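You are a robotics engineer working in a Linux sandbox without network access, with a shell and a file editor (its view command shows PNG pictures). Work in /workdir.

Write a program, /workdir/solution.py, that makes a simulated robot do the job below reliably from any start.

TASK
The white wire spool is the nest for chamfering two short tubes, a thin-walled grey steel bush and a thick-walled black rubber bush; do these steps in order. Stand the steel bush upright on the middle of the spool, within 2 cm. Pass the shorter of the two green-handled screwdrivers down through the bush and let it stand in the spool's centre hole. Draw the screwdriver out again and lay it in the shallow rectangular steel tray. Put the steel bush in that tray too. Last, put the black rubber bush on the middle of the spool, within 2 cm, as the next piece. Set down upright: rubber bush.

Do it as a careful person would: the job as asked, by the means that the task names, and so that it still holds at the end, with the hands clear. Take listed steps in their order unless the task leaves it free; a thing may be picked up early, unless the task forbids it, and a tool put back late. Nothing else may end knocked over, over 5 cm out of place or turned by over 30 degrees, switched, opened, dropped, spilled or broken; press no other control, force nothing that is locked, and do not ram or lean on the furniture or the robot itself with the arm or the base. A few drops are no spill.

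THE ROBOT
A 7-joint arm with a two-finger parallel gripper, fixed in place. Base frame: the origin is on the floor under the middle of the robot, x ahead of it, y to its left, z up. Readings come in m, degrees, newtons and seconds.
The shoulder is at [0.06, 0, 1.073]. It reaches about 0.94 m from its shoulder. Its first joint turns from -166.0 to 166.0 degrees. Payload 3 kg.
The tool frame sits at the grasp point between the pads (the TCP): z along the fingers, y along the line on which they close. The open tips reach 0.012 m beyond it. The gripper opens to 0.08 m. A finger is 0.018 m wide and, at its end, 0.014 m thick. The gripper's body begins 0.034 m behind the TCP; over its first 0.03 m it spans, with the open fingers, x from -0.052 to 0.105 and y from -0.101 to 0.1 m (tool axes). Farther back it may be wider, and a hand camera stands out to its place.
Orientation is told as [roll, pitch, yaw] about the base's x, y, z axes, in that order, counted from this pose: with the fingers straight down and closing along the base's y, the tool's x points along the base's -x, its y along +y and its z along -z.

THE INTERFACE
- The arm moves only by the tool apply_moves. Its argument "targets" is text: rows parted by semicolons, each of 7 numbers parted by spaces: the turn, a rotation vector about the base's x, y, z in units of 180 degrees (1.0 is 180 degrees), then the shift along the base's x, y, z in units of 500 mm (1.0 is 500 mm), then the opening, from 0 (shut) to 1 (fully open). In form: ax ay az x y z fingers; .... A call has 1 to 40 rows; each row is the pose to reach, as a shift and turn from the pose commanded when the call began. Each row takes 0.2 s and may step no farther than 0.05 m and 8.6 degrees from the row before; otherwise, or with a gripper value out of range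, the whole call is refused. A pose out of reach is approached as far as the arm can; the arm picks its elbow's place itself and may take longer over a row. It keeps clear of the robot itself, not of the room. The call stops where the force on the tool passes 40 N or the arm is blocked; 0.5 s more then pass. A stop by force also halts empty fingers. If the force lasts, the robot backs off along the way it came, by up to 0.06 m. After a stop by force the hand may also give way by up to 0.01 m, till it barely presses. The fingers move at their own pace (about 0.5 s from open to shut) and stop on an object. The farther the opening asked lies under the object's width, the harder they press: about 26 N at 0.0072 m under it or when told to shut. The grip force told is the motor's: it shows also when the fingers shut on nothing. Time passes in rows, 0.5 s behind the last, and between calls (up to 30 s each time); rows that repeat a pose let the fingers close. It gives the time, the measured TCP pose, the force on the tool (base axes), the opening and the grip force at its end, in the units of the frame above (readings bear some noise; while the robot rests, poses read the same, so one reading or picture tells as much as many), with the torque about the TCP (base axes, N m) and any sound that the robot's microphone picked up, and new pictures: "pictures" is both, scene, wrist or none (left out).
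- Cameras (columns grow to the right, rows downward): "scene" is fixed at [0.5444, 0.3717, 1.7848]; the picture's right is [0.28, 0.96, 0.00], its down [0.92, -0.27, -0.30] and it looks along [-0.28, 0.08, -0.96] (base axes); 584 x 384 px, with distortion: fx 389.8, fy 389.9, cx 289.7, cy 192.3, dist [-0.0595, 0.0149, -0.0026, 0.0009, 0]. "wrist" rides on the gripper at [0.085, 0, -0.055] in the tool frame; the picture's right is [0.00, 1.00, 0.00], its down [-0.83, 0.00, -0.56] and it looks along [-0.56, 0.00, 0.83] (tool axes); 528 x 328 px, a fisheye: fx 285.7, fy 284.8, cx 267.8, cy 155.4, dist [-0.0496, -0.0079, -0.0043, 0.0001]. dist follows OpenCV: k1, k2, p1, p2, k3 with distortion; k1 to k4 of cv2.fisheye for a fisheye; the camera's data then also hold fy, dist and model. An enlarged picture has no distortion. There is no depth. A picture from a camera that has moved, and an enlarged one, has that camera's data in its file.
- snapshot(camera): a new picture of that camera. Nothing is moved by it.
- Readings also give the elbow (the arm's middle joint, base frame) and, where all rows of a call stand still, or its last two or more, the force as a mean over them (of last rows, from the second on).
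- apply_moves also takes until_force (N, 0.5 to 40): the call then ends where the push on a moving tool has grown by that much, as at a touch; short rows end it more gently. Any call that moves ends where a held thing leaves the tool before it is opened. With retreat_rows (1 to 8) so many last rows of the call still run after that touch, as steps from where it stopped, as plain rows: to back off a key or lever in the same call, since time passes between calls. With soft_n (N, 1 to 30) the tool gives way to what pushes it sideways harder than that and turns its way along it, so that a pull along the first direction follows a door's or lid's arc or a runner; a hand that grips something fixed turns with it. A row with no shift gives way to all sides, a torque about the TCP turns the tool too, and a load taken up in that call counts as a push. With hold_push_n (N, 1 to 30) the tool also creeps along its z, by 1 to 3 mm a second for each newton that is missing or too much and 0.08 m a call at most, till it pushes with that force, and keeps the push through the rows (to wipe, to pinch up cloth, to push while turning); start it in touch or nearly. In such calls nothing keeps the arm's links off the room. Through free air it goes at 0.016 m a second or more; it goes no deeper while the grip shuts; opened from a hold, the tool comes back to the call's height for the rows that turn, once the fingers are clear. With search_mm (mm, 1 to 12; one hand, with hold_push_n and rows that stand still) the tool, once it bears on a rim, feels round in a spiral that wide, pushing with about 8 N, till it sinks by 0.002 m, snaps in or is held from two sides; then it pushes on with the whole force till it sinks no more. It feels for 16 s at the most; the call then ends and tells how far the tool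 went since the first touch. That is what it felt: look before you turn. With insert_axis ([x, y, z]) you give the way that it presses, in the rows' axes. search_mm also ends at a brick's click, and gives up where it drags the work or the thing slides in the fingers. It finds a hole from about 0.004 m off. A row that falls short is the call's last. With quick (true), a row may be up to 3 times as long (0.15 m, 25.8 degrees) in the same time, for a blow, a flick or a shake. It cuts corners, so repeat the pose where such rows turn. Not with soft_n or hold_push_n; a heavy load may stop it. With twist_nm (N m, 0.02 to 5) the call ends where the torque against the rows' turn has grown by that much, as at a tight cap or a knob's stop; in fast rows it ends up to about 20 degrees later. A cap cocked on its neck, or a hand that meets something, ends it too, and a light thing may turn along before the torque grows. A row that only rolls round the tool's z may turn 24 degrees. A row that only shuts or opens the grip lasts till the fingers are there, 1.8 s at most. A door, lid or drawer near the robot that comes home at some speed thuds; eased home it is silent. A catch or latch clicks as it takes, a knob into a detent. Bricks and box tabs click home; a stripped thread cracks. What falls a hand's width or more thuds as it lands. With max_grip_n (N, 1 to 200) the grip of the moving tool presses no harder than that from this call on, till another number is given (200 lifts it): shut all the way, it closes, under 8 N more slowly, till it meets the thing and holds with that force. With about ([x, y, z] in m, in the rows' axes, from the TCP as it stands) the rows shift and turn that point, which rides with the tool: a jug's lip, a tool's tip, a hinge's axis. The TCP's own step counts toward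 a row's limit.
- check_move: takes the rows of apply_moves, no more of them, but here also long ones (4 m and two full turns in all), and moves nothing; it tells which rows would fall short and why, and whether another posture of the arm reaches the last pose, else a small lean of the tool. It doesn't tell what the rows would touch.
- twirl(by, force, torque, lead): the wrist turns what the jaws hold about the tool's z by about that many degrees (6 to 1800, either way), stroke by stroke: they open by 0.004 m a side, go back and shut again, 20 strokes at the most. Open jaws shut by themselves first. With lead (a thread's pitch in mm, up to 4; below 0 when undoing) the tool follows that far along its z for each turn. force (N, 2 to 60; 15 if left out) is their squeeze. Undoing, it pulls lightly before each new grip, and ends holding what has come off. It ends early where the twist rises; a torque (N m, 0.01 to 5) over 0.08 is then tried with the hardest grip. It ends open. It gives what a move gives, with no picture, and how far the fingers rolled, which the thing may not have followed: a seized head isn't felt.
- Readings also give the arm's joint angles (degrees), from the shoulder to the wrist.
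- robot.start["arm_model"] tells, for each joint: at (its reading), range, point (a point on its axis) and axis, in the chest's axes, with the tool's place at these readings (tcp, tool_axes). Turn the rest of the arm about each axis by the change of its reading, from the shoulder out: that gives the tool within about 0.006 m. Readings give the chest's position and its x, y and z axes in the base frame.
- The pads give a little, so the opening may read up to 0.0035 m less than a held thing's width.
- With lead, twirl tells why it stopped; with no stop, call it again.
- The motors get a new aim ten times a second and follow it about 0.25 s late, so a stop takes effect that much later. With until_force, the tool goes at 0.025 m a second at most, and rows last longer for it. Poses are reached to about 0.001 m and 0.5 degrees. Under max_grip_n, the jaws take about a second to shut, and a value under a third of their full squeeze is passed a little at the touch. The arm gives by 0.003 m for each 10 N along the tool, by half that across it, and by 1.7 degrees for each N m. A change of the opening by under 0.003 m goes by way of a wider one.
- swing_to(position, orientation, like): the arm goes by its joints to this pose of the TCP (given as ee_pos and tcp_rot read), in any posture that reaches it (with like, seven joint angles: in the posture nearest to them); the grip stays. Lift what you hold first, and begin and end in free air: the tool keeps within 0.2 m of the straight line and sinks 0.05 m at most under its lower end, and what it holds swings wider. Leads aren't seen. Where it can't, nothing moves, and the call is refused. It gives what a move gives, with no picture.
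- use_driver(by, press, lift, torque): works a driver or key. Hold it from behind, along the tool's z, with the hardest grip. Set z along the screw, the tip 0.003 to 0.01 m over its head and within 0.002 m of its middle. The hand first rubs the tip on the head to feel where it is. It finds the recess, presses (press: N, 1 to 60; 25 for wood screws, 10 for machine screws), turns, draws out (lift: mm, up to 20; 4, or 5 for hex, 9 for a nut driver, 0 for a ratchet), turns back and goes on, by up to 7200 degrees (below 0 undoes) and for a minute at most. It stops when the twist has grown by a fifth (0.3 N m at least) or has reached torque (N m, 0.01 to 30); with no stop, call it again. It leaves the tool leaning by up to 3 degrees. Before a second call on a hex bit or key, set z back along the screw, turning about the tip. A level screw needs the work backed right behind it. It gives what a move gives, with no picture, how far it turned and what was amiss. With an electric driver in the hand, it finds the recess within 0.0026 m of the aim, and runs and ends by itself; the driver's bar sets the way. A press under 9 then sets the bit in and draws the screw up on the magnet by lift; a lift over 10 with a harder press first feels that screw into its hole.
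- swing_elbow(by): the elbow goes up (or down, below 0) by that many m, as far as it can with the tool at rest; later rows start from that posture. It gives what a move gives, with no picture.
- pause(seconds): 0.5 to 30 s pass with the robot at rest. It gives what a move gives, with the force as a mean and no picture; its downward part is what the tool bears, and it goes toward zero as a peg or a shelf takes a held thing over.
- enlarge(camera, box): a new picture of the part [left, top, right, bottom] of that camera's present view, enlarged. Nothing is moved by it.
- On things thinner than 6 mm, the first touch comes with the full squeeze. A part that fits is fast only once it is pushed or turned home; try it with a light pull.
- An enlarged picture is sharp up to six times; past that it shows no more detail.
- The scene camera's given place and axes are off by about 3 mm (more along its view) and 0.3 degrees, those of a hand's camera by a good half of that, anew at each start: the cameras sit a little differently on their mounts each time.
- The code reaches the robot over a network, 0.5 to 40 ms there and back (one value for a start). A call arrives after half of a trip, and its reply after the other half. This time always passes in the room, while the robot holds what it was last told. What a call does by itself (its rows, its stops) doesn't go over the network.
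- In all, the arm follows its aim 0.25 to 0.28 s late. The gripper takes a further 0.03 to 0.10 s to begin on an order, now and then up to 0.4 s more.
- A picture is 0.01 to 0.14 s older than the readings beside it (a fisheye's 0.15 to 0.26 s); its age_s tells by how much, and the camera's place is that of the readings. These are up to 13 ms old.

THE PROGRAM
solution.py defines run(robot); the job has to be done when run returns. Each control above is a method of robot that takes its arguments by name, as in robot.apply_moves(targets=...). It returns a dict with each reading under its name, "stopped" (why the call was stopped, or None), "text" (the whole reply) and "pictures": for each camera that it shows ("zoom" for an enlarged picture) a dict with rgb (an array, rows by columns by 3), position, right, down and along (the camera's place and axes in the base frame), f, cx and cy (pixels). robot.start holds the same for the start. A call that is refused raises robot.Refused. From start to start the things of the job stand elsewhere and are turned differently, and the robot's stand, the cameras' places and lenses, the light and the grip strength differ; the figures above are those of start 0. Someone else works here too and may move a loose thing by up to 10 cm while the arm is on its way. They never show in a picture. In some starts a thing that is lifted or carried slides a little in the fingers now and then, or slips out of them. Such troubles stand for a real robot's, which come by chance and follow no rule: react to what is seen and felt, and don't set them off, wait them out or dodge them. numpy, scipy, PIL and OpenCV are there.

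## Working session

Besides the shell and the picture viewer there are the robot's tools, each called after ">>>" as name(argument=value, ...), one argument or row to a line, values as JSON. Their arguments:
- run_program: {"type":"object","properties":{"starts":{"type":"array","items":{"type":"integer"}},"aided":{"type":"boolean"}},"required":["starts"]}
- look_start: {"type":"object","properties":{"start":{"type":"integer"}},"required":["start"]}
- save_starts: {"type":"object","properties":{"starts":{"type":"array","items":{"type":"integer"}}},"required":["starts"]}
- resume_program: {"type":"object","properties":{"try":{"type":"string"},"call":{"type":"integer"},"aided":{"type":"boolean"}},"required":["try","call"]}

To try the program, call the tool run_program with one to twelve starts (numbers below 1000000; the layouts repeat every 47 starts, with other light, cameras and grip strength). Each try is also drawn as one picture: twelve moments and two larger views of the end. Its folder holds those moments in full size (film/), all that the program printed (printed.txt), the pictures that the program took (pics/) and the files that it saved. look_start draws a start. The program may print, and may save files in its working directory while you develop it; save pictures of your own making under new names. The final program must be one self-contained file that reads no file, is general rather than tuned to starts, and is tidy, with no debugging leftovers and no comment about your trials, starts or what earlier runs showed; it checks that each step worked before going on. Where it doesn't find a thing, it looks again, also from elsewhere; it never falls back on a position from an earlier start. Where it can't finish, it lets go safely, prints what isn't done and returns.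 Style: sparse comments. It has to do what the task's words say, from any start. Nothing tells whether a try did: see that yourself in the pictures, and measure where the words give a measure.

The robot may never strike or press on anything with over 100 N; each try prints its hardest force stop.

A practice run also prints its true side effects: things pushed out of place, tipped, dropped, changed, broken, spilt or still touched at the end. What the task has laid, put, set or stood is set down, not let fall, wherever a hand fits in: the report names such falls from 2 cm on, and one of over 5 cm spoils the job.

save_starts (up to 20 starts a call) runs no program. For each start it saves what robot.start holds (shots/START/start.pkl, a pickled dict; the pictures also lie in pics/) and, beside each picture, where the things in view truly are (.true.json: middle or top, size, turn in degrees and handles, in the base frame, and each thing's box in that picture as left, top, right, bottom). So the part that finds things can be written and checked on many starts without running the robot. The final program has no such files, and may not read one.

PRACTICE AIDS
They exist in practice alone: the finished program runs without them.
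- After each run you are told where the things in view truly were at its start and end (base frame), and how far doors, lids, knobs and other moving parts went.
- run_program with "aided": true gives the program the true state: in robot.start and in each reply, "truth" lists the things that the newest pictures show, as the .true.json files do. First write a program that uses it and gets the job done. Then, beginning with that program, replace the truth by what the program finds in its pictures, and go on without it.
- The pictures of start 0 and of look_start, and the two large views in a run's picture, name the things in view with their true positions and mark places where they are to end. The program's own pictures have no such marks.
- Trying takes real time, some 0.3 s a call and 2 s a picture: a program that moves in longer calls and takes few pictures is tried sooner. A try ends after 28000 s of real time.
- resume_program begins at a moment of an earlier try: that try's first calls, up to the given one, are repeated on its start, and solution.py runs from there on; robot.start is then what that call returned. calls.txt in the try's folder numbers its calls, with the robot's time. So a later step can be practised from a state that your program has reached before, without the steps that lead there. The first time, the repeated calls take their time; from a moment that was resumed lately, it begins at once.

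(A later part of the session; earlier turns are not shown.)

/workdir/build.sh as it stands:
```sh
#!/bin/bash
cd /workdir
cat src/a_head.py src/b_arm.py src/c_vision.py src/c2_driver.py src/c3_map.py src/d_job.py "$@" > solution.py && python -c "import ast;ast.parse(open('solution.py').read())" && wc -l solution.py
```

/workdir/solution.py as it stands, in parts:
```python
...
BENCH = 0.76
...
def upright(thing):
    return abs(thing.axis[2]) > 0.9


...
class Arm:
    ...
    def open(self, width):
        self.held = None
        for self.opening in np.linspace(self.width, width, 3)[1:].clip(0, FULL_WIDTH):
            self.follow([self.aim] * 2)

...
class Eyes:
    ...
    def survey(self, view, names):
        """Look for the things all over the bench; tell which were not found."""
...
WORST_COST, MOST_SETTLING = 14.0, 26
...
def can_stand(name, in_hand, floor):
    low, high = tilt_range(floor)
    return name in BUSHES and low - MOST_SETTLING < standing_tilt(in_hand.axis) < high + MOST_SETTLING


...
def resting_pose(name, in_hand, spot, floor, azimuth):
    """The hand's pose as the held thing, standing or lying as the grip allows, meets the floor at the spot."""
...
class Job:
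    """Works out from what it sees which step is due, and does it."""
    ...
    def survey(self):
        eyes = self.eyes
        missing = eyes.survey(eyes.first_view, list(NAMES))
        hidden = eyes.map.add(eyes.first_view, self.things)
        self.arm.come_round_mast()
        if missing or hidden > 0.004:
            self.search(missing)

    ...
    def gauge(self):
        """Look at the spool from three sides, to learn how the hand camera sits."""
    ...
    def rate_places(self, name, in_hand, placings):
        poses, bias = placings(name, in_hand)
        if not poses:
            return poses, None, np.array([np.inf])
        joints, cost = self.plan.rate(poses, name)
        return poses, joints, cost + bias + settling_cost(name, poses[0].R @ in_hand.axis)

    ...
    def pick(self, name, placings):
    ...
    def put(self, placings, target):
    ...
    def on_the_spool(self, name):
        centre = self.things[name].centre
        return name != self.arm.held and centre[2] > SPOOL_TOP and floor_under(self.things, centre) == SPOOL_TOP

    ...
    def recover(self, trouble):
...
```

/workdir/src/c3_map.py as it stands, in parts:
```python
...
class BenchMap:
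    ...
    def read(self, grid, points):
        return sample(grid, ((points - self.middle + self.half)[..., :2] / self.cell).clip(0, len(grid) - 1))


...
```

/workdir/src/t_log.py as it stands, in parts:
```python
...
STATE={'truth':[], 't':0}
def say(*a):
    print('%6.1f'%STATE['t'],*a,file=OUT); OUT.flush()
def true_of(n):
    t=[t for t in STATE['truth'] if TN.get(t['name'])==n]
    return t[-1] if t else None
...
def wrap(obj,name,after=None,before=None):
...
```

View /workdir/pics/b.png

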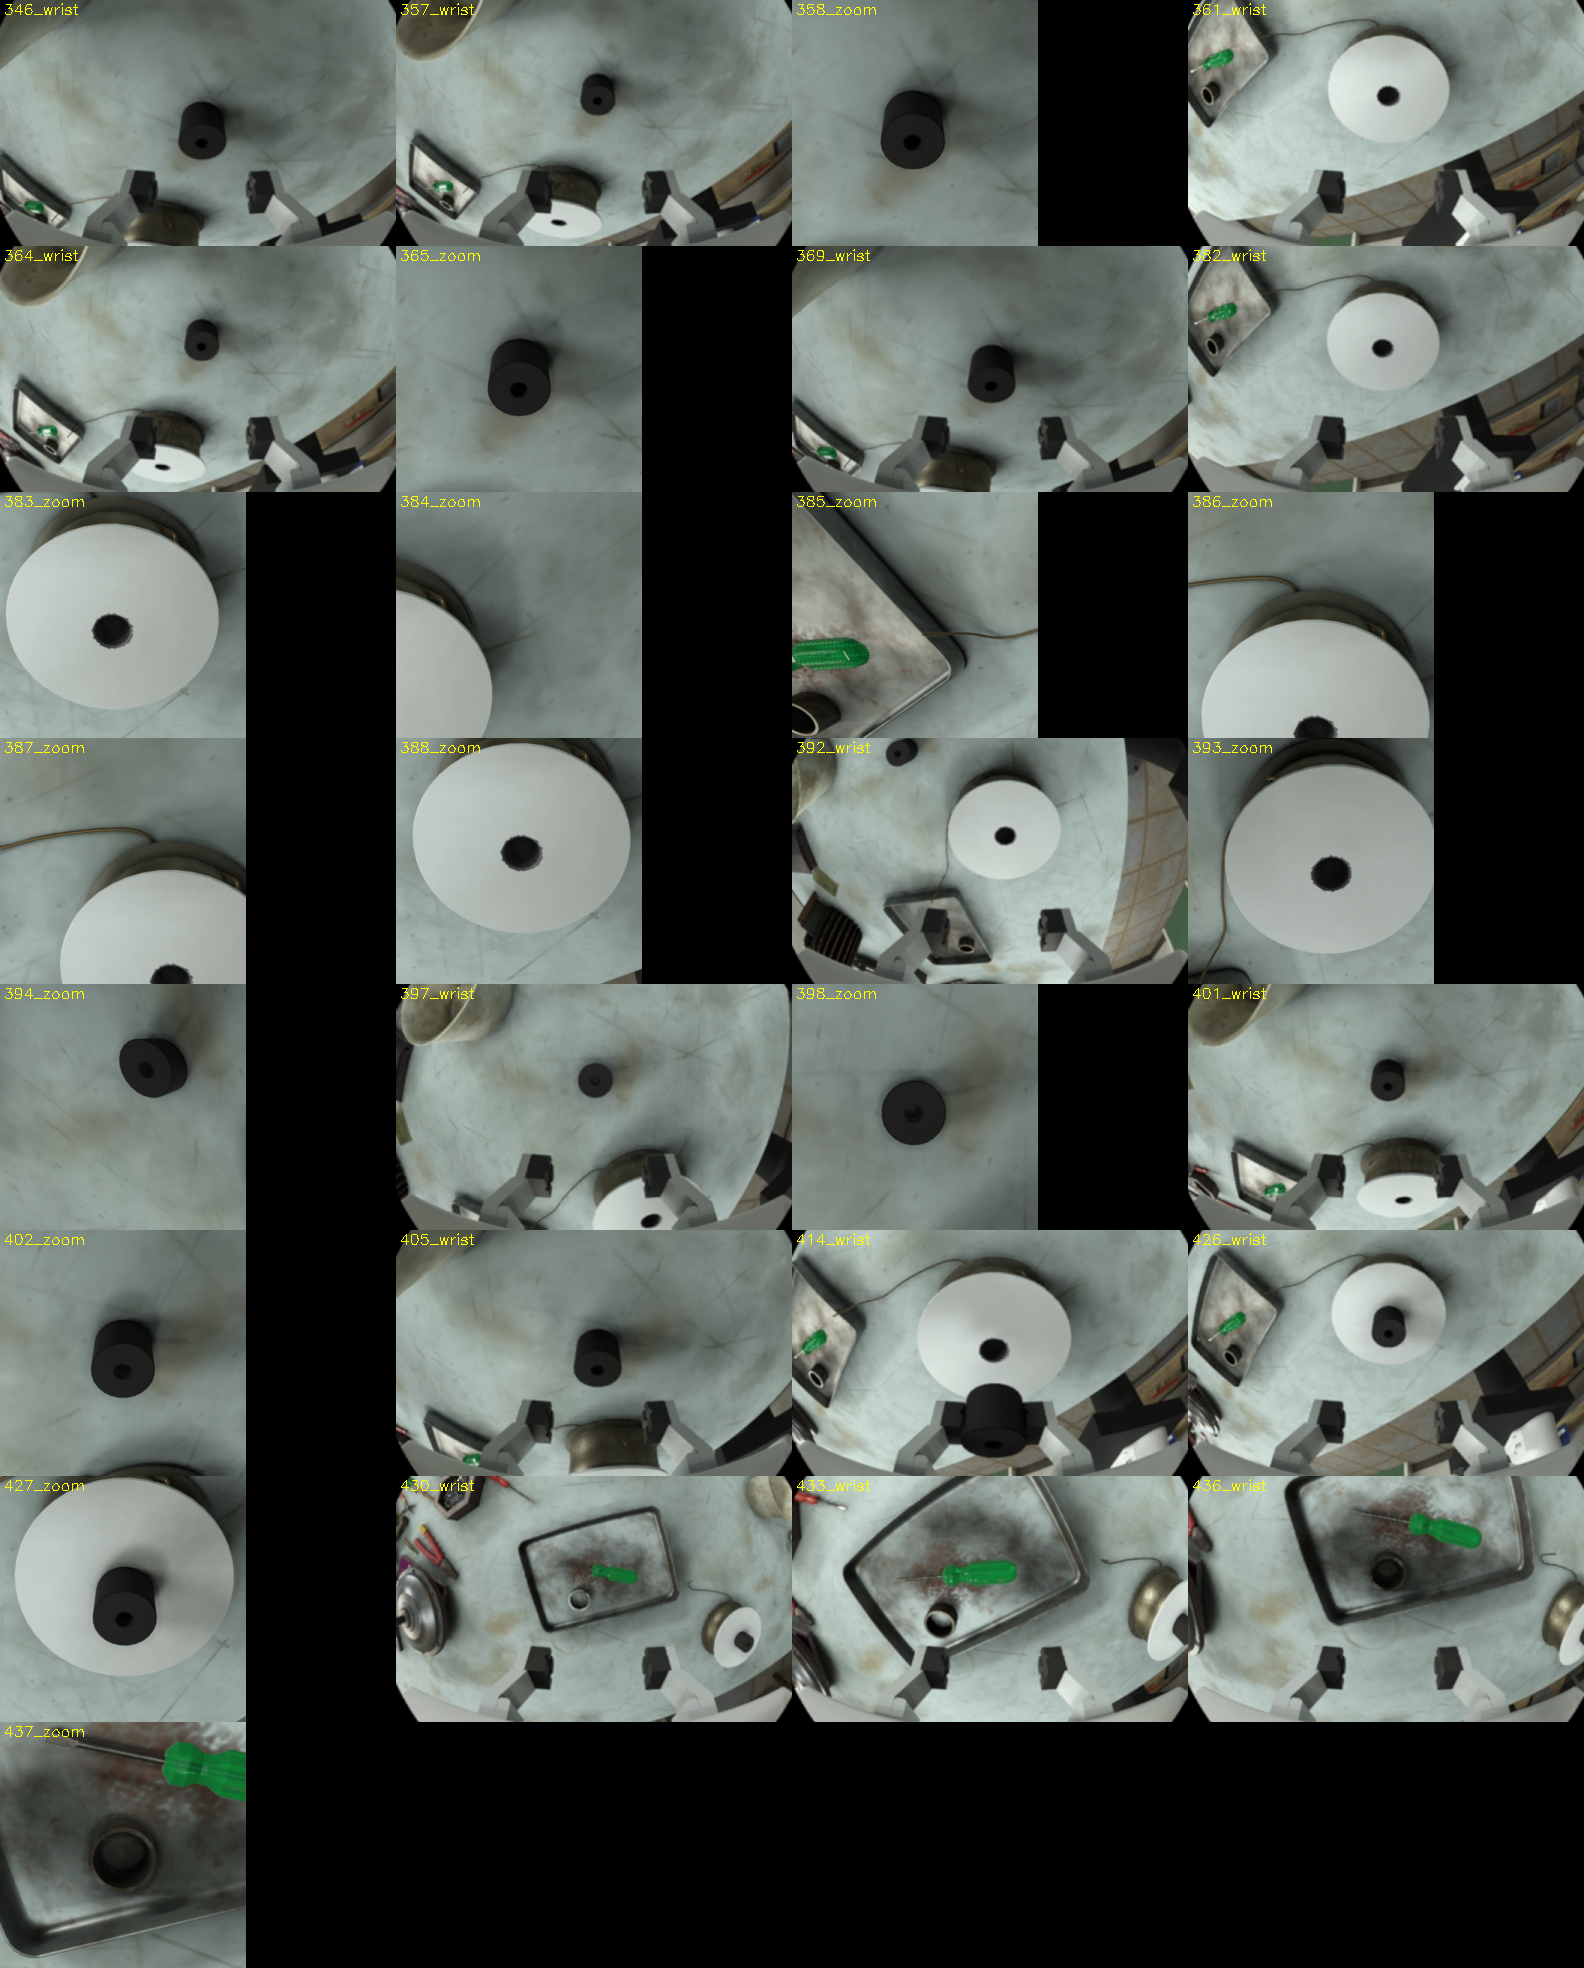

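View /workdir/pics/a.png

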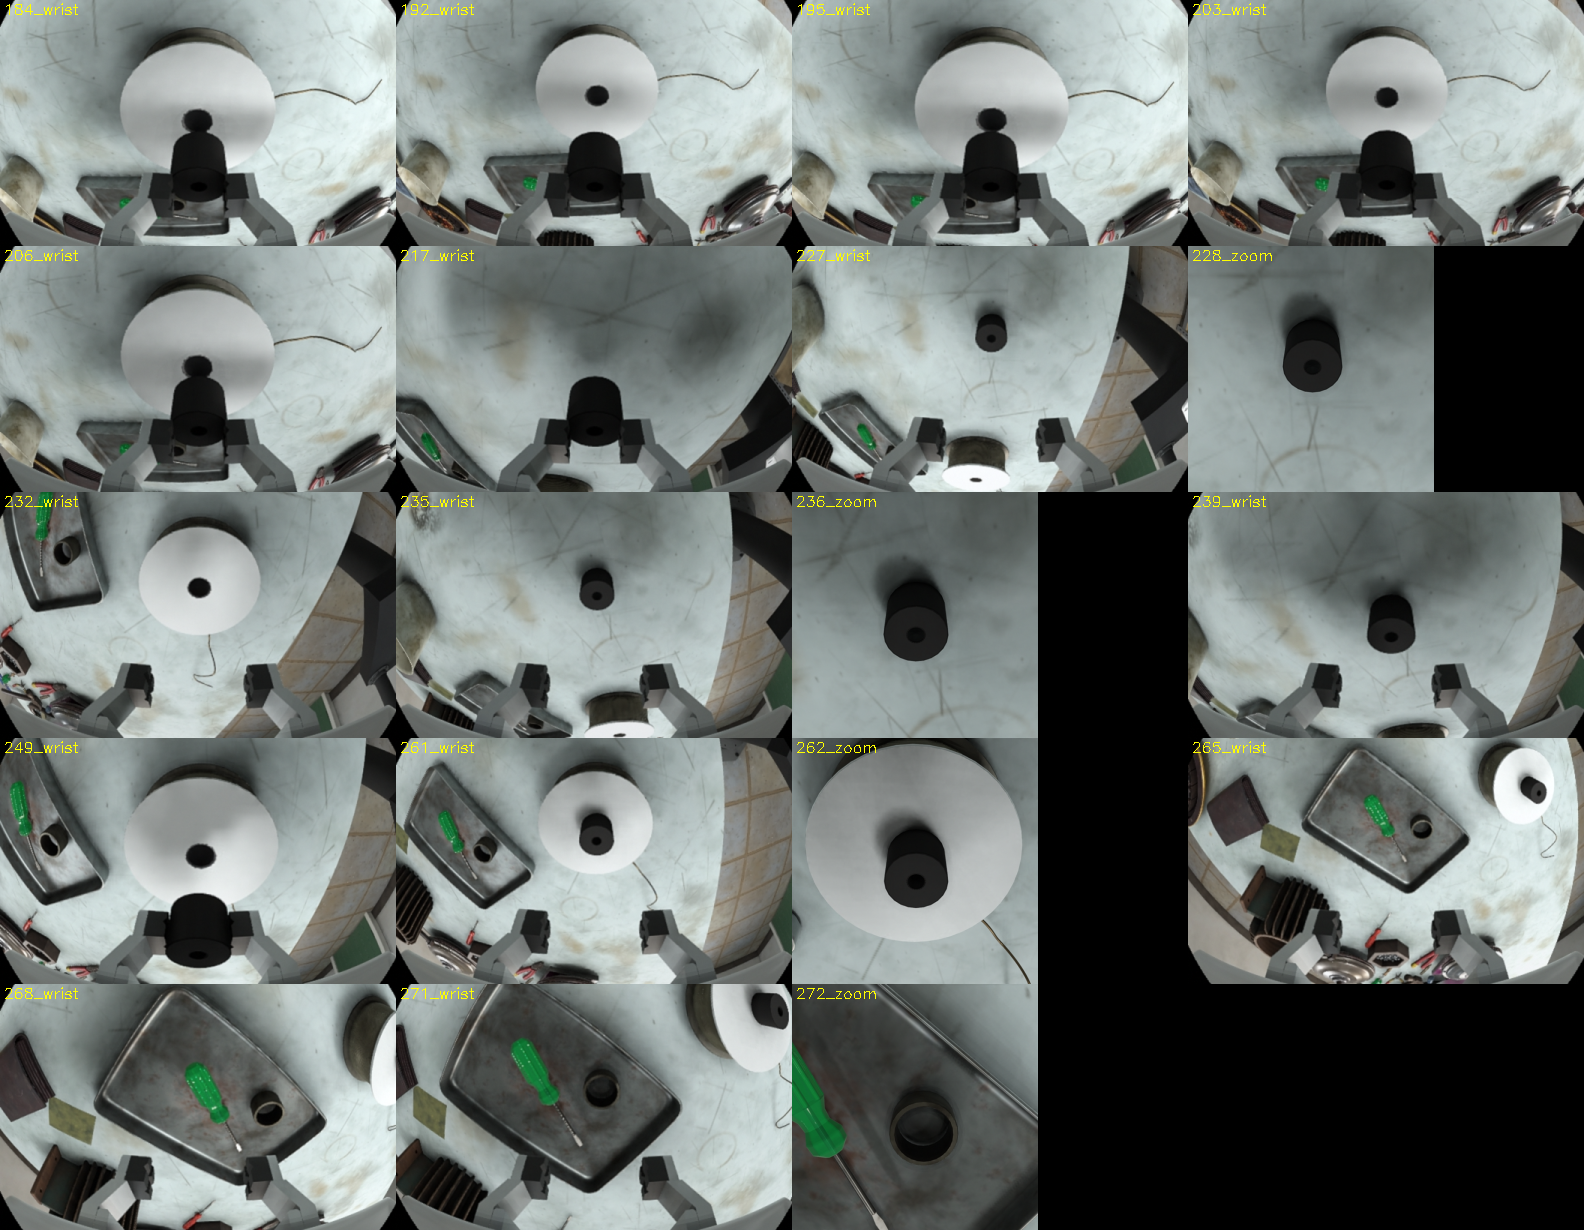

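```bash
cd /workdir && grep -h -B3 -A2 "recover the steel bush slipped" runs/021_start292/log.txt | cut -c1-200; grep -n "slip\|left" runs/023_start313/calls.txt | head; sed -n 1,5p runs/023_start313/calls.txt; sed -n 338,352p runs/023_start313/calls.txt; cat runs/023_start313/pics/382_wrist.json | head -c 900; python -c "import mujoco" 
```

```text
 236.2   grip 0.0316 [0.711 0.    4.804] [ 0.002  0.    -1.   ]
 237.9 put in_tray tray (408s)
 241.2    STOP stopped in row 14: the held thing left the tool; t [0.4594, 0.5931, 0.8534] [0.9, -0.8, -1.3] 0.0
 241.2 recover the steel bush slipped out of the fingers (414s)
 245.2 look steel (419s)
 246.4     bush #36 -0.13 steel up [0.475 0.586 0.77 ]
--
 273.1   lower False 0.5 mm above end
 274.6   grip 0.0320 [ 0.594 -0.     5.502] [ 0.003 -0.    -1.   ]
 277.3    STOP stopped in row 6: the held thing left the tool; th [0.3776, 0.6768, 0.8158] [0.2, -0.3, -0.3] 0.0001
 277.3 recover the steel bush slipped out of the fingers (486s)
 281.2 look steel (490s)
 282.2     bush #52 0.65 steel up [0.377 0.678 0.77 ]
--
 300.2   grip 0.0320 [-1.085 -0.     4.396] [ 0.002  0.    -1.   ]
 301.9 put in_tray tray (526s)
 304.0    STOP stopped in row 7: the held thing left the tool; th [0.4432, 0.648, 0.8502] [2.2, -1.8, -0.4] 0.0001
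 304.0 recover the steel bush slipped out of the fingers (530s)
 307.9 look steel (534s)
 309.2     bush #58 0.12 steel lying [0.456 0.651 0.78 ]
1 3.5 s enlarge
2 3.8 s enlarge
3 4.4 s check_move
4 8.2 s apply_moves
5 8.2 s snapshot
338 425.2 s apply_moves
339 426.3 s apply_moves
340 427.4 s apply_moves
341 427.6 s check_move
342 428.5 s apply_moves
343 428.6 s snapshot
344 428.8 s enlarge
345 429.1 s enlarge
346 429.5 s enlarge
347 429.8 s enlarge
348 430.1 s enlarge
349 430.5 s enlarge
350 431.0 s check_move
351 435.5 s apply_moves
352 435.6 s snapshot
{"position": [0.5319, 0.4576, 0.9925], "right": [0.2537, -0.9673, 0.0], "down": [-0.8003, -0.2098, 0.5618], "along": [-0.5434, -0.1425, -0.8273], "f": 285.7, "cx": 267.8, "cy": 155.4, "fy": 284.8, "dist": [-0.0496, -0.0079, -0.0043, 0.0001], "model": "fisheye", "age_s": 0.17}
```

```bash
cd /workdir && cp solution.py old/final_022.py && cat > src/t_slip.py <<'E'


# ---- development: carry the rubber bush to and fro, and record how it lands when it slips ----
EV=[]
def inject(robot,J):
    _follow=Arm.follow; _apply=robot.apply_moves; last={}
    def apply_moves(**k):
        r=_apply(**k); last.update(r=r); return r
    robot.apply_moves=apply_moves
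    hist=[]
    def follow(s,poses,**o):
        for first in range(0,len(poses),24):
            part=poses[first:first+24]; t0=STATE['t']; p0=s.pose; held=s.held
            try: ok=_follow(s,part,**o)
            except Slip:
                r=last['r']
                EV.append(dict(kind='slip',name=held,t0=t0,t1=r['t'],start=tuple(p0),poses=[tuple(x) for x in part],end=tuple(s.pose),stopped=r['stopped'],text=r['text'],in_hand=tuple(s.in_hand),opts=o,hist=hist[-3:]))
                say('SLIPTEXT',r['stopped'],'|',r['text'][-300:].replace('\n',' ')); raise
            hist.append(dict(t0=t0,t1=STATE['t'],start=tuple(p0),poses=[tuple(x) for x in part],held=held))
            if not ok: return False
        return True
    Arm.follow=follow
    def looked(r,s,n,*a,**k):
        if n=='rubber': EV.append(dict(kind='look',t=STATE['t'],est=tuple(s.things[n]),true=true_of(n),spool=tuple(s.things['spool'].centre)))
    wrap(Job,'look',looked)
    wrap(Arm,'grip',lambda r,s,n,th:EV.append(dict(kind='grip',t=STATE['t'],est=tuple(th),true=true_of(n),pose=tuple(s.pose),in_hand=tuple(s.in_hand),w=s.width)))
    wrap(Job,'let_go',lambda r,s:EV.append(dict(kind='let_go',t=STATE['t'],est=tuple(s.things['rubber']))))
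    def work(s):
        s.survey(); s.gauge(); home=s.things['rubber'].centre.copy(); trouble=None; T0=time.time(); dry=0; goal=None
        def at_home(name,in_hand):
            if not can_stand(name,in_hand,BENCH): return [],0.0
            return [resting_pose(name,in_hand,home,BENCH,a) for a in range(0,360,15)],0.0
        try:
            while time.time()-T0<2400 and dry<7:
                try:
                    if trouble:
                        l,trouble=trouble,None; s.recover(l)
                    if not s.arm.held:
                        goal=at_home if s.on_the_spool('rubber') and upright(s.things['rubber']) else s.on_spool
                        s.detours=0; s.pick('rubber',goal); dry+=1
                    elif s.rate_places('rubber',s.arm.in_hand,goal)[2].min()>=WORST_COST or s.failures>2: s.put(s.on_bench,None)
                    else: s.put(goal,'spool' if goal==s.on_spool else None)
                except (Setback,robot.Refused) as e:
                    if isinstance(e,Slip): dry=0
                    if s.failures>9: break
                    trouble=e
                pickle.dump(EV,open('ev.pkl','wb'))
        finally: pickle.dump(EV,open('ev.pkl','wb'))
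    Job.work=work
    G=globals(); G['print']=lambda *a:say(*a)
E
./build.sh src/t_log.py src/t_slip.py
```

```text
1952 solution.py
```

>>> run_program(
  starts=[24,34,285,292,299,313],
  aided=true,
)

```text
start 24: the program crashed; ended at 0 s after 0 calls; force stops 0; side effects: none; picture: runs/024_start24/film.png
truly, at the start (base frame, m): steel bush middle [0.173, 0.8, 0.77], turned 151.0 degrees; winding wire spool middle [0.467, 0.471, 0.787], turned 161.0 degrees; short screwdriver middle [0.244, 0.621, 0.77], turned -46.0 degrees; parts tray top [0.548, 0.713, 0.764], turned -137.0 degrees; hard rubber bush middle [0.632, 0.293, 0.773], turned -67.0 degrees
truly, at the end (base frame, m): steel bush middle [0.173, 0.8, 0.77], turned 151.0 degrees; winding wire spool middle [0.467, 0.471, 0.787], turned 161.0 degrees; short screwdriver middle [0.244, 0.621, 0.77], turned -46.0 degrees; parts tray top [0.548, 0.713, 0.764], turned -137.0 degrees; hard rubber bush middle [0.632, 0.293, 0.773], turned -67.0 degrees
on.py", line 1062, in find
    fits = (find_spool if name == 'spool' else find_tray)(view, centre, half)
  File "solution.py", line 1846, in g
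    if after: after(r,*a,**k)
              ~~~~~^^^^^^^^^^
  File "solution.py", line 1887, in <lambda>
    for f in ('find_spool','find_tray'): wrap(G,f,lambda r,*a,f=f:say('    '+f,['%.2f'%x[0] for x in r[:3]]))
                                                                  ~~~^^^^^^^^^^^^^^^^^^^^^^^^^^^^^^^^^^^^^^^
  File "solution.py", line 1831, in say
    print('%6.1f'%STATE['t'],*a,file=OUT); OUT.flush()
    ~~~~~^^^^^^^^^^^^^^^^^^^^^^^^^^^^^^^^
TypeError: inject.<locals>.<lambda>() got an unexpected keyword argument 'file'

During handling of the above exception, another exception occurred:

Traceback (most recent call last):
  File "solution.py", line 1899, in run
    try: _run(robot)
         ~~~~^^^^^^^
  File "solution.py", line 1816, in run
    print(f'Giving up: {error}.')
    ~~~~~^^^^^^^^^^^^^^^^^^^^^^^^
  File "solution.py", line 1952, in <lambda>
    G=globals(); G['print']=lambda *a:say(*a)
                                      ~~~^^^^
  File "solution.py", line 1831, in say
    print('%6.1f'%STATE['t'],*a,file=OUT); OUT.flush()
    ~~~~~^^^^^^^^^^^^^^^^^^^^^^^^^^^^^^^^
TypeError: inject.<locals>.<lambda>() got an unexpected keyword argument 'file'

During handling of the above exception, another exception occurred:

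Traceback (most recent call last):
  File "solution.py", line 1900, in run
    except Exception: say(traceback.format_exc()); raise
                      ~~~^^^^^^^^^^^^^^^^^^^^^^^^
  File "solution.py", line 1831, in say
    print('%6.1f'%STATE['t'],*a,file=OUT); OUT.flush()
    ~~~~~^^^^^^^^^^^^^^^^^^^^^^^^^^^^^^^^
TypeError: inject.<locals>.<lambda>() got an unexpected keyword argument 'file'

During handling of the above exception, another exception occurred:

Traceback (most recent call last):
  File "solution.py", line 1902, in run
    say('end (%.0fs)'%(time.time()-T0)); pickle.dump(LOG,open('log.pkl','wb'))
    ~~~^^^^^^^^^^^^^^^^^^^^^^^^^^^^^^^^
  File "solution.py", line 1831, in say
    print('%6.1f'%STATE['t'],*a,file=OUT); OUT.flush()
    ~~~~~^^^^^^^^^^^^^^^^^^^^^^^^^^^^^^^^
TypeError: inject.<locals>.<lambda>() got an unexpected keyword argument 'file'

start 34: the program crashed; ended at 0 s after 0 calls; force stops 0; side effects: none; picture: runs/024_start34/film.png
truly, at the start (base frame, m): steel bush middle [0.351, 0.59, 0.77], turned 18.0 degrees; winding wire spool middle [0.214, 0.573, 0.787], turned -49.0 degrees; short screwdriver middle [0.263, 0.798, 0.77], turned 30.0 degrees; parts tray top [0.575, 0.596, 0.764], turned -126.0 degrees; hard rubber bush middle [0.678, 0.329, 0.773], turned 163.0 degrees
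truly, at the end (base frame, m): steel bush middle [0.351, 0.59, 0.77], turned 18.0 degrees; winding wire spool middle [0.214, 0.573, 0.787], turned -49.0 degrees; short screwdriver middle [0.263, 0.798, 0.77], turned 30.0 degrees; parts tray top [0.575, 0.596, 0.764], turned -126.0 degrees; hard rubber bush middle [0.678, 0.329, 0.773], turned 163.0 degrees
on.py", line 1062, in find
    fits = (find_spool if name == 'spool' else find_tray)(view, centre, half)
  File "solution.py", line 1846, in g
    if after: after(r,*a,**k)
              ~~~~~^^^^^^^^^^
  File "solution.py", line 1887, in <lambda>
    for f in ('find_spool','find_tray'): wrap(G,f,lambda r,*a,f=f:say('    '+f,['%.2f'%x[0] for x in r[:3]]))
                                                                  ~~~^^^^^^^^^^^^^^^^^^^^^^^^^^^^^^^^^^^^^^^
  File "solution.py", line 1831, in say
    print('%6.1f'%STATE['t'],*a,file=OUT); OUT.flush()
    ~~~~~^^^^^^^^^^^^^^^^^^^^^^^^^^^^^^^^
TypeError: inject.<locals>.<lambda>() got an unexpected keyword argument 'file'

During handling of the above exception, another exception occurred:

Traceback (most recent call last):
  File "solution.py", line 1899, in run
    try: _run(robot)
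         ~~~~^^^^^^^
  File "solution.py", line 1816, in run
    print(f'Giving up: {error}.')
    ~~~~~^^^^^^^^^^^^^^^^^^^^^^^^
  File "solution.py", line 1952, in <lambda>
    G=globals(); G['print']=lambda *a:say(*a)
                                      ~~~^^^^
  File "solution.py", line 1831, in say
    print('%6.1f'%STATE['t'],*a,file=OUT); OUT.flush()
    ~~~~~^^^^^^^^^^^^^^^^^^^^^^^^^^^^^^^^
TypeError: inject.<locals>.<lambda>() got an unexpected keyword argument 'file'

During handling of the above exception, another exception occurred:

Traceback (most recent call last):
  File "solution.py", line 1900, in run
    except Exception: say(traceback.format_exc()); raise
                      ~~~^^^^^^^^^^^^^^^^^^^^^^^^
  File "solution.py", line 1831, in say
    print('%6.1f'%STATE['t'],*a,file=OUT); OUT.flush()
    ~~~~~^^^^^^^^^^^^^^^^^^^^^^^^^^^^^^^^
TypeError: inject.<locals>.<lambda>() got an unexpected keyword argument 'file'

During handling of the above exception, another exception occurred:

Traceback (most recent call last):
  File "solution.py", line 1902, in run
    say('end (%.0fs)'%(time.time()-T0)); pickle.dump(LOG,open('log.pkl','wb'))
    ~~~^^^^^^^^^^^^^^^^^^^^^^^^^^^^^^^^
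  File "solution.py", line 1831, in say
    print('%6.1f'%STATE['t'],*a,file=OUT); OUT.flush()
    ~~~~~^^^^^^^^^^^^^^^^^^^^^^^^^^^^^^^^
TypeError: inject.<locals>.<lambda>() got an unexpected keyword argument 'file'

start 285: the program crashed; ended at 0 s after 0 calls; force stops 0; side effects: none; picture: runs/024_start285/film.png
truly, at the start (base frame, m): steel bush middle [0.572, 0.555, 0.77], turned 160.0 degrees; winding wire spool middle [0.45, 0.02, 0.788], turned 64.0 degrees; short screwdriver middle [0.445, 0.489, 0.77], turned -23.0 degrees; parts tray top [0.774, 0.077, 0.764], turned -83.0 degrees; hard rubber bush middle [0.621, 0.048, 0.773], turned 1.0 degrees; winding wire middle [0.5, -0.015, 0.767]; parts tray middle [0.774, 0.077, 0.772], turned -83.0 degrees
truly, at the end (base frame, m): steel bush middle [0.572, 0.555, 0.77], turned 160.0 degrees; winding wire spool middle [0.45, 0.02, 0.788], turned 64.0 degrees; short screwdriver middle [0.445, 0.489, 0.77], turned -23.0 degrees; parts tray top [0.774, 0.077, 0.764], turned -83.0 degrees; hard rubber bush middle [0.621, 0.048, 0.773], turned 1.0 degrees; winding wire middle [0.5, -0.015, 0.767]; parts tray middle [0.774, 0.077, 0.772], turned -83.0 degrees
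on.py", line 1062, in find
    fits = (find_spool if name == 'spool' else find_tray)(view, centre, half)
  File "solution.py", line 1846, in g
    if after: after(r,*a,**k)
              ~~~~~^^^^^^^^^^
  File "solution.py", line 1887, in <lambda>
    for f in ('find_spool','find_tray'): wrap(G,f,lambda r,*a,f=f:say('    '+f,['%.2f'%x[0] for x in r[:3]]))
                                                                  ~~~^^^^^^^^^^^^^^^^^^^^^^^^^^^^^^^^^^^^^^^
  File "solution.py", line 1831, in say
    print('%6.1f'%STATE['t'],*a,file=OUT); OUT.flush()
    ~~~~~^^^^^^^^^^^^^^^^^^^^^^^^^^^^^^^^
TypeError: inject.<locals>.<lambda>() got an unexpected keyword argument 'file'

During handling of the above exception, another exception occurred:

Traceback (most recent call last):
  File "solution.py", line 1899, in run
    try: _run(robot)
         ~~~~^^^^^^^
  File "solution.py", line 1816, in run
    print(f'Giving up: {error}.')
    ~~~~~^^^^^^^^^^^^^^^^^^^^^^^^
  File "solution.py", line 1952, in <lambda>
    G=globals(); G['print']=lambda *a:say(*a)
                                      ~~~^^^^
  File "solution.py", line 1831, in say
    print('%6.1f'%STATE['t'],*a,file=OUT); OUT.flush()
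    ~~~~~^^^^^^^^^^^^^^^^^^^^^^^^^^^^^^^^
TypeError: inject.<locals>.<lambda>() got an unexpected keyword argument 'file'

During handling of the above exception, another exception occurred:

Traceback (most recent call last):
  File "solution.py", line 1900, in run
    except Exception: say(traceback.format_exc()); raise
                      ~~~^^^^^^^^^^^^^^^^^^^^^^^^
  File "solution.py", line 1831, in say
    print('%6.1f'%STATE['t'],*a,file=OUT); OUT.flush()
    ~~~~~^^^^^^^^^^^^^^^^^^^^^^^^^^^^^^^^
TypeError: inject.<locals>.<lambda>() got an unexpected keyword argument 'file'

During handling of the above exception, another exception occurred:

Traceback (most recent call last):
  File "solution.py", line 1902, in run
    say('end (%.0fs)'%(time.time()-T0)); pickle.dump(LOG,open('log.pkl','wb'))
    ~~~^^^^^^^^^^^^^^^^^^^^^^^^^^^^^^^^
  File "solution.py", line 1831, in say
    print('%6.1f'%STATE['t'],*a,file=OUT); OUT.flush()
    ~~~~~^^^^^^^^^^^^^^^^^^^^^^^^^^^^^^^^
TypeError: inject.<locals>.<lambda>() got an unexpected keyword argument 'file'

start 292: the program crashed; ended at 0 s after 0 calls; force stops 0; side effects: none; picture: runs/024_start292/film.png
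truly, at the start (base frame, m): steel bush middle [0.237, 0.689, 0.77], turned -155.0 degrees; winding wire spool middle [0.261, 0.518, 0.787], turned -56.0 degrees; short screwdriver middle [0.217, 0.759, 0.77], turned -128.0 degrees; parts tray top [0.566, 0.636, 0.764], turned 135.0 degrees; hard rubber bush middle [0.461, 0.499, 0.773], turned -7.0 degrees; winding wire middle [0.16, 0.55, 0.76]
truly, at the end (base frame, m): steel bush middle [0.237, 0.689, 0.77], turned -155.0 degrees; winding wire spool middle [0.261, 0.518, 0.787], turned -56.0 degrees; short screwdriver middle [0.217, 0.759, 0.77], turned -128.0 degrees; parts tray top [0.566, 0.636, 0.764], turned 135.0 degrees; hard rubber bush middle [0.461, 0.499, 0.773], turned -7.0 degrees; winding wire middle [0.16, 0.55, 0.76]
on.py", line 1062, in find
    fits = (find_spool if name == 'spool' else find_tray)(view, centre, half)
  File "solution.py", line 1846, in g
    if after: after(r,*a,**k)
              ~~~~~^^^^^^^^^^
  File "solution.py", line 1887, in <lambda>
    for f in ('find_spool','find_tray'): wrap(G,f,lambda r,*a,f=f:say('    '+f,['%.2f'%x[0] for x in r[:3]]))
                                                                  ~~~^^^^^^^^^^^^^^^^^^^^^^^^^^^^^^^^^^^^^^^
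  File "solution.py", line 1831, in say
    print('%6.1f'%STATE['t'],*a,file=OUT); OUT.flush()
    ~~~~~^^^^^^^^^^^^^^^^^^^^^^^^^^^^^^^^
TypeError: inject.<locals>.<lambda>() got an unexpected keyword argument 'file'

During handling of the above exception, another exception occurred:

Traceback (most recent call last):
  File "solution.py", line 1899, in run
    try: _run(robot)
         ~~~~^^^^^^^
  File "solution.py", line 1816, in run
    print(f'Giving up: {error}.')
    ~~~~~^^^^^^^^^^^^^^^^^^^^^^^^
  File "solution.py", line 1952, in <lambda>
    G=globals(); G['print']=lambda *a:say(*a)
                                      ~~~^^^^
  File "solution.py", line 1831, in say
    print('%6.1f'%STATE['t'],*a,file=OUT); OUT.flush()
    ~~~~~^^^^^^^^^^^^^^^^^^^^^^^^^^^^^^^^
TypeError: inject.<locals>.<lambda>() got an unexpected keyword argument 'file'

During handling of the above exception, another exception occurred:

Traceback (most recent call last):
  File "solution.py", line 1900, in run
    except Exception: say(traceback.format_exc()); raise
                      ~~~^^^^^^^^^^^^^^^^^^^^^^^^
  File "solution.py", line 1831, in say
    print('%6.1f'%STATE['t'],*a,file=OUT); OUT.flush()
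    ~~~~~^^^^^^^^^^^^^^^^^^^^^^^^^^^^^^^^
TypeError: inject.<locals>.<lambda>() got an unexpected keyword argument 'file'

During handling of the above exception, another exception occurred:

Traceback (most recent call last):
  File "solution.py", line 1902, in run
    say('end (%.0fs)'%(time.time()-T0)); pickle.dump(LOG,open('log.pkl','wb'))
    ~~~^^^^^^^^^^^^^^^^^^^^^^^^^^^^^^^^
  File "solution.py", line 1831, in say
    print('%6.1f'%STATE['t'],*a,file=OUT); OUT.flush()
    ~~~~~^^^^^^^^^^^^^^^^^^^^^^^^^^^^^^^^
TypeError: inject.<locals>.<lambda>() got an unexpected keyword argument 'file'

start 299: the program crashed; ended at 0 s after 0 calls; force stops 0; side effects: none; picture: runs/024_start299/film.png
truly, at the start (base frame, m): steel bush middle [0.057, 0.875, 0.77], turned 179.0 degrees; winding wire spool middle [0.326, 0.486, 0.787], turned -137.0 degrees; short screwdriver middle [0.026, 0.738, 0.77], turned 19.0 degrees; parts tray top [0.505, 0.723, 0.764], turned -3.0 degrees; hard rubber bush middle [0.559, 0.486, 0.773], turned 5.0 degrees; winding wire middle [0.344, 0.594, 0.776]
truly, at the end (base frame, m): steel bush middle [0.057, 0.875, 0.77], turned 179.0 degrees; winding wire spool middle [0.326, 0.486, 0.787], turned -137.0 degrees; short screwdriver middle [0.026, 0.738, 0.77], turned 19.0 degrees; parts tray top [0.505, 0.723, 0.764], turned -3.0 degrees; hard rubber bush middle [0.559, 0.486, 0.773], turned 5.0 degrees; winding wire middle [0.344, 0.594, 0.776]
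on.py", line 1062, in find
    fits = (find_spool if name == 'spool' else find_tray)(view, centre, half)
  File "solution.py", line 1846, in g
    if after: after(r,*a,**k)
              ~~~~~^^^^^^^^^^
  File "solution.py", line 1887, in <lambda>
    for f in ('find_spool','find_tray'): wrap(G,f,lambda r,*a,f=f:say('    '+f,['%.2f'%x[0] for x in r[:3]]))
                                                                  ~~~^^^^^^^^^^^^^^^^^^^^^^^^^^^^^^^^^^^^^^^
  File "solution.py", line 1831, in say
    print('%6.1f'%STATE['t'],*a,file=OUT); OUT.flush()
    ~~~~~^^^^^^^^^^^^^^^^^^^^^^^^^^^^^^^^
TypeError: inject.<locals>.<lambda>() got an unexpected keyword argument 'file'

During handling of the above exception, another exception occurred:

Traceback (most recent call last):
  File "solution.py", line 1899, in run
    try: _run(robot)
         ~~~~^^^^^^^
  File "solution.py", line 1816, in run
    print(f'Giving up: {error}.')
    ~~~~~^^^^^^^^^^^^^^^^^^^^^^^^
  File "solution.py", line 1952, in <lambda>
    G=globals(); G['print']=lambda *a:say(*a)
                                      ~~~^^^^
  File "solution.py", line 1831, in say
    print('%6.1f'%STATE['t'],*a,file=OUT); OUT.flush()
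    ~~~~~^^^^^^^^^^^^^^^^^^^^^^^^^^^^^^^^
TypeError: inject.<locals>.<lambda>() got an unexpected keyword argument 'file'

During handling of the above exception, another exception occurred:

Traceback (most recent call last):
  File "solution.py", line 1900, in run
    except Exception: say(traceback.format_exc()); raise
                      ~~~^^^^^^^^^^^^^^^^^^^^^^^^
  File "solution.py", line 1831, in say
    print('%6.1f'%STATE['t'],*a,file=OUT); OUT.flush()
    ~~~~~^^^^^^^^^^^^^^^^^^^^^^^^^^^^^^^^
TypeError: inject.<locals>.<lambda>() got an unexpected keyword argument 'file'

During handling of the above exception, another exception occurred:

Traceback (most recent call last):
  File "solution.py", line 1902, in run
    say('end (%.0fs)'%(time.time()-T0)); pickle.dump(LOG,open('log.pkl','wb'))
    ~~~^^^^^^^^^^^^^^^^^^^^^^^^^^^^^^^^
  File "solution.py", line 1831, in say
    print('%6.1f'%STATE['t'],*a,file=OUT); OUT.flush()
    ~~~~~^^^^^^^^^^^^^^^^^^^^^^^^^^^^^^^^
TypeError: inject.<locals>.<lambda>() got an unexpected keyword argument 'file'

start 313: the program crashed; ended at 0 s after 0 calls; force stops 0; side effects: none; picture: runs/024_start313/film.png
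truly, at the start (base frame, m): steel bush middle [0.122, 0.781, 0.77], turned -16.0 degrees; winding wire spool middle [0.431, 0.437, 0.788], turned 170.0 degrees; short screwdriver middle [0.067, 0.612, 0.77], turned 171.0 degrees; parts tray top [0.403, 0.7, 0.764], turned -45.0 degrees; hard rubber bush middle [0.591, 0.386, 0.773], turned 54.0 degrees
truly, at the end (base frame, m): steel bush middle [0.122, 0.781, 0.77], turned -16.0 degrees; winding wire spool middle [0.431, 0.437, 0.788], turned 170.0 degrees; short screwdriver middle [0.067, 0.612, 0.77], turned 171.0 degrees; parts tray top [0.403, 0.7, 0.764], turned -45.0 degrees; hard rubber bush middle [0.591, 0.386, 0.773], turned 54.0 degrees
on.py", line 1062, in find
    fits = (find_spool if name == 'spool' else find_tray)(view, centre, half)
  File "solution.py", line 1846, in g
    if after: after(r,*a,**k)
              ~~~~~^^^^^^^^^^
  File "solution.py", line 1887, in <lambda>
    for f in ('find_spool','find_tray'): wrap(G,f,lambda r,*a,f=f:say('    '+f,['%.2f'%x[0] for x in r[:3]]))
                                                                  ~~~^^^^^^^^^^^^^^^^^^^^^^^^^^^^^^^^^^^^^^^
  File "solution.py", line 1831, in say
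    print('%6.1f'%STATE['t'],*a,file=OUT); OUT.flush()
    ~~~~~^^^^^^^^^^^^^^^^^^^^^^^^^^^^^^^^
TypeError: inject.<locals>.<lambda>() got an unexpected keyword argument 'file'

During handling of the above exception, another exception occurred:

Traceback (most recent call last):
  File "solution.py", line 1899, in run
    try: _run(robot)
         ~~~~^^^^^^^
  File "solution.py", line 1816, in run
    print(f'Giving up: {error}.')
    ~~~~~^^^^^^^^^^^^^^^^^^^^^^^^
  File "solution.py", line 1952, in <lambda>
    G=globals(); G['print']=lambda *a:say(*a)
                                      ~~~^^^^
  File "solution.py", line 1831, in say
    print('%6.1f'%STATE['t'],*a,file=OUT); OUT.flush()
    ~~~~~^^^^^^^^^^^^^^^^^^^^^^^^^^^^^^^^
TypeError: inject.<locals>.<lambda>() got an unexpected keyword argument 'file'

During handling of the above exception, another exception occurred:

Traceback (most recent call last):
  File "solution.py", line 1900, in run
    except Exception: say(traceback.format_exc()); raise
                      ~~~^^^^^^^^^^^^^^^^^^^^^^^^
  File "solution.py", line 1831, in say
    print('%6.1f'%STATE['t'],*a,file=OUT); OUT.flush()
    ~~~~~^^^^^^^^^^^^^^^^^^^^^^^^^^^^^^^^
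TypeError: inject.<locals>.<lambda>() got an unexpected keyword argument 'file'

During handling of the above exception, another exception occurred:

Traceback (most recent call last):
  File "solution.py", line 1902, in run
    say('end (%.0fs)'%(time.time()-T0)); pickle.dump(LOG,open('log.pkl','wb'))
    ~~~^^^^^^^^^^^^^^^^^^^^^^^^^^^^^^^^
  File "solution.py", line 1831, in say
    print('%6.1f'%STATE['t'],*a,file=OUT); OUT.flush()
    ~~~~~^^^^^^^^^^^^^^^^^^^^^^^^^^^^^^^^
TypeError: inject.<locals>.<lambda>() got an unexpected keyword argument 'file'
```

```bash
cd /workdir && sed -i "/G=globals(); G\['print'\]/d" src/t_slip.py && sed -i "s/^    def work(s):\n        s.survey/XX/" src/t_slip.py && python - <<'E'
s=open('/workdir/src/t_slip.py').read()
s=s.replace("    Job.work=work\n","    Job.work=work\n    import builtins\n    globals()['print']=lambda *a,**k:builtins.print(*a,**{'file':OUT,**k})\n")
open('/workdir/src/t_slip.py','w').write(s)
E
tail -5 src/t_slip.py; ./build.sh src/t_log.py src/t_slip.py
```

```text
                pickle.dump(EV,open('ev.pkl','wb'))
        finally: pickle.dump(EV,open('ev.pkl','wb'))
    Job.work=work
    import builtins
    globals()['print']=lambda *a,**k:builtins.print(*a,**{'file':OUT,**k})
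1953 solution.py
```

>>> run_program(
  starts=[24,34,285,292,299,313],
  aided=true,
)

```text
start 24: the program ran to its end; ended at 405 s after 357 calls; force stops 0; side effects: spare bushes tipped; picture: runs/025_start24/film.png
truly, at the start (base frame, m): steel bush middle [0.173, 0.8, 0.77], turned 151.0 degrees; winding wire spool middle [0.467, 0.471, 0.787], turned 161.0 degrees; short screwdriver middle [0.244, 0.621, 0.77], turned -46.0 degrees; parts tray top [0.548, 0.713, 0.764], turned -137.0 degrees; hard rubber bush middle [0.632, 0.293, 0.773], turned -67.0 degrees
truly, at the end (base frame, m): steel bush middle [0.173, 0.8, 0.77], turned 151.0 degrees; winding wire spool middle [0.466, 0.471, 0.787], turned 161.0 degrees; short screwdriver middle [0.244, 0.621, 0.77], turned -46.0 degrees; parts tray top [0.548, 0.713, 0.764], turned -137.0 degrees; hard rubber bush middle [0.669, 0.284, 0.773], turned 105.0 degrees; plastic tub middle [0.785, 0.488, 0.803], turned 135.0 degrees; winding wire middle [0.531, 0.528, 0.778]; oil can middle [0.987, 0.152, 0.853], turned 155.0 degrees; rewound fan stator middle [0.99, 0.354, 0.837], turned -155.0 degrees; rewound fan bottom cover middle [0.99, 0.354, 0.778], turned -155.0 degrees

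start 34: the program ran to its end; ended at 363 s after 369 calls; force stops 0; side effects: spare bushes tipped; spare bushes was dropped, not set down; hard rubber bush was let fall 8 cm into its place; picture: runs/025_start34/film.png
truly, at the start (base frame, m): steel bush middle [0.351, 0.59, 0.77], turned 18.0 degrees; winding wire spool middle [0.214, 0.573, 0.787], turned -49.0 degrees; short screwdriver middle [0.263, 0.798, 0.77], turned 30.0 degrees; parts tray top [0.575, 0.596, 0.764], turned -126.0 degrees; hard rubber bush middle [0.678, 0.329, 0.773], turned 163.0 degrees
truly, at the end (base frame, m): steel bush middle [0.351, 0.59, 0.77], turned 18.0 degrees; winding wire spool middle [0.213, 0.573, 0.787], turned -48.0 degrees; short screwdriver middle [0.263, 0.798, 0.77], turned 30.0 degrees; hard rubber bush middle [0.275, 0.586, 0.775], turned -66.0 degrees; parts tray middle [0.575, 0.596, 0.772], turned -126.0 degrees; thin screwdriver middle [0.491, 0.952, 0.766], turned -98.0 degrees; grey fan top cover middle [0.202, 1.011, 0.833], turned 175.0 degrees; hexagonal pot middle [0.444, 1.031, 0.78], turned 141.0 degrees; grey fan stator middle [0.202, 1.011, 0.853], turned 175.0 degrees; finned motor housing middle [0.691, 0.924, 0.827], turned 135.0 degrees; grey fan bottom cover middle [0.202, 1.011, 0.794], turned 175.0 degrees; winding wire middle [0.11, 0.591, 0.76]; combination pliers handle middle [0.327, 1.044, 0.767], turned to 0.0 degrees (shut 0.0, open 32.0); combination pliers middle [0.309, 1.036, 0.767], turned -99.0 degrees
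truly, parts that move: combination pliers handle turns from 0 (shut) to 32 (open) degrees: 0 at the start, 0 to 0 on the way, 0 at the end; tare key slides from 0 (shut) to 2 (open) mm: -0 at the start, -0 to -0 on the way, -0 at the end

start 285: the program ran to its end; ended at 574 s after 566 calls; force stops 0; side effects: none; picture: runs/025_start285/film.png
truly, at the start (base frame, m): steel bush middle [0.572, 0.555, 0.77], turned 160.0 degrees; winding wire spool middle [0.45, 0.02, 0.788], turned 64.0 degrees; short screwdriver middle [0.445, 0.489, 0.77], turned -23.0 degrees; parts tray top [0.774, 0.077, 0.764], turned -83.0 degrees; hard rubber bush middle [0.621, 0.048, 0.773], turned 1.0 degrees; winding wire middle [0.5, -0.015, 0.767]; parts tray middle [0.774, 0.077, 0.772], turned -83.0 degrees
truly, at the end (base frame, m): steel bush middle [0.572, 0.555, 0.77], turned 160.0 degrees; winding wire spool middle [0.449, 0.023, 0.788], turned 65.0 degrees; short screwdriver middle [0.445, 0.489, 0.77], turned -23.0 degrees; parts tray top [0.774, 0.077, 0.764], turned -83.0 degrees; hard rubber bush middle [0.588, -0.123, 0.773], turned -124.0 degrees; winding wire middle [0.5, -0.014, 0.768]; plastic tub middle [0.8, -0.11, 0.803], turned 90.0 degrees; oil can middle [0.705, -0.49, 0.853], turned 110.0 degrees; rewound fan stator middle [0.85, -0.35, 0.837], turned 160.0 degrees; rewound fan bottom cover middle [0.85, -0.35, 0.778], turned 160.0 degrees; parts tray middle [0.774, 0.077, 0.772], turned -83.0 degrees

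start 292: the program ran to its end; ended at 243 s after 226 calls; force stops 0; side effects: none; picture: runs/025_start292/film.png
truly, at the start (base frame, m): steel bush middle [0.237, 0.689, 0.77], turned -155.0 degrees; winding wire spool middle [0.261, 0.518, 0.787], turned -56.0 degrees; short screwdriver middle [0.217, 0.759, 0.77], turned -128.0 degrees; parts tray top [0.566, 0.636, 0.764], turned 135.0 degrees; hard rubber bush middle [0.461, 0.499, 0.773], turned -7.0 degrees; winding wire middle [0.16, 0.55, 0.76]
truly, at the end (base frame, m): steel bush middle [0.237, 0.689, 0.77], turned -155.0 degrees; winding wire spool middle [0.261, 0.518, 0.787], turned -56.0 degrees; short screwdriver middle [0.217, 0.759, 0.77], turned -128.0 degrees; parts tray top [0.566, 0.636, 0.764], turned 135.0 degrees; hard rubber bush middle [0.534, 0.427, 0.773], turned 23.0 degrees; plastic tub middle [0.75, 0.523, 0.803], turned 135.0 degrees; parts tray middle [0.566, 0.636, 0.772], turned 135.0 degrees; slot insulating paper middle [0.716, 0.769, 0.76], its own corners [[0.758, 0.791, 0.76], [0.685, 0.806, 0.76], [0.673, 0.748, 0.76], [0.746, 0.732, 0.76]], 100% lying open

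start 299: the program ran to its end; ended at 1086 s after 1002 calls; force stops 0; side effects: spare bushes tipped; picture: runs/025_start299/film.png
truly, at the start (base frame, m): steel bush middle [0.057, 0.875, 0.77], turned 179.0 degrees; winding wire spool middle [0.326, 0.486, 0.787], turned -137.0 degrees; short screwdriver middle [0.026, 0.738, 0.77], turned 19.0 degrees; parts tray top [0.505, 0.723, 0.764], turned -3.0 degrees; hard rubber bush middle [0.559, 0.486, 0.773], turned 5.0 degrees; winding wire middle [0.344, 0.594, 0.776]
truly, at the end (base frame, m): steel bush middle [0.057, 0.875, 0.77], turned 179.0 degrees; winding wire spool middle [0.326, 0.486, 0.787], turned -137.0 degrees; short screwdriver middle [0.026, 0.738, 0.77], turned 19.0 degrees; parts tray top [0.505, 0.723, 0.764], turned -3.0 degrees; hard rubber bush middle [0.626, 0.383, 0.773], turned 99.0 degrees; plastic tub middle [0.714, 0.559, 0.803], turned 135.0 degrees; oil can middle [0.916, 0.223, 0.853], turned 155.0 degrees; rewound fan stator middle [0.919, 0.424, 0.837], turned -155.0 degrees; rewound fan bottom cover middle [0.919, 0.424, 0.778], turned -155.0 degrees; winding wire middle [0.344, 0.594, 0.776]; parts tray middle [0.505, 0.723, 0.772], turned -3.0 degrees

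start 313: the program ran to its end; ended at 434 s after 422 calls; force stops 0; side effects: spare bushes tipped; picture: runs/025_start313/film.png
truly, at the start (base frame, m): steel bush middle [0.122, 0.781, 0.77], turned -16.0 degrees; winding wire spool middle [0.431, 0.437, 0.788], turned 170.0 degrees; short screwdriver middle [0.067, 0.612, 0.77], turned 171.0 degrees; parts tray top [0.403, 0.7, 0.764], turned -45.0 degrees; hard rubber bush middle [0.591, 0.386, 0.773], turned 54.0 degrees
truly, at the end (base frame, m): steel bush middle [0.122, 0.781, 0.77], turned -16.0 degrees; winding wire spool middle [0.431, 0.438, 0.788], turned 170.0 degrees; short screwdriver middle [0.067, 0.612, 0.77], turned 171.0 degrees; parts tray top [0.403, 0.7, 0.764], turned -45.0 degrees; hard rubber bush middle [0.612, 0.396, 0.773], turned -60.0 degrees; plastic tub middle [0.72, 0.493, 0.803], turned 132.0 degrees; winding wire middle [0.469, 0.495, 0.768]; rewound fan stator middle [0.919, 0.354, 0.837], turned -155.0 degrees; rewound fan bottom cover middle [0.919, 0.354, 0.778], turned -155.0 degrees; leather wallet middle [0.771, 0.683, 0.774], turned 121.0 degrees; slot insulating paper middle [0.68, 0.734, 0.76], its own corners [[0.723, 0.756, 0.76], [0.65, 0.771, 0.76], [0.637, 0.712, 0.76], [0.711, 0.697, 0.76]], 100% lying open; oil can middle [0.916, 0.152, 0.853], turned 155.0 degrees; parts tray middle [0.403, 0.7, 0.772], turned -45.0 degrees; burnt fan stator middle [0.94, 0.629, 0.837], turned 155.0 degrees; burnt fan bottom cover middle [0.94, 0.629, 0.778], turned 155.0 degrees
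```

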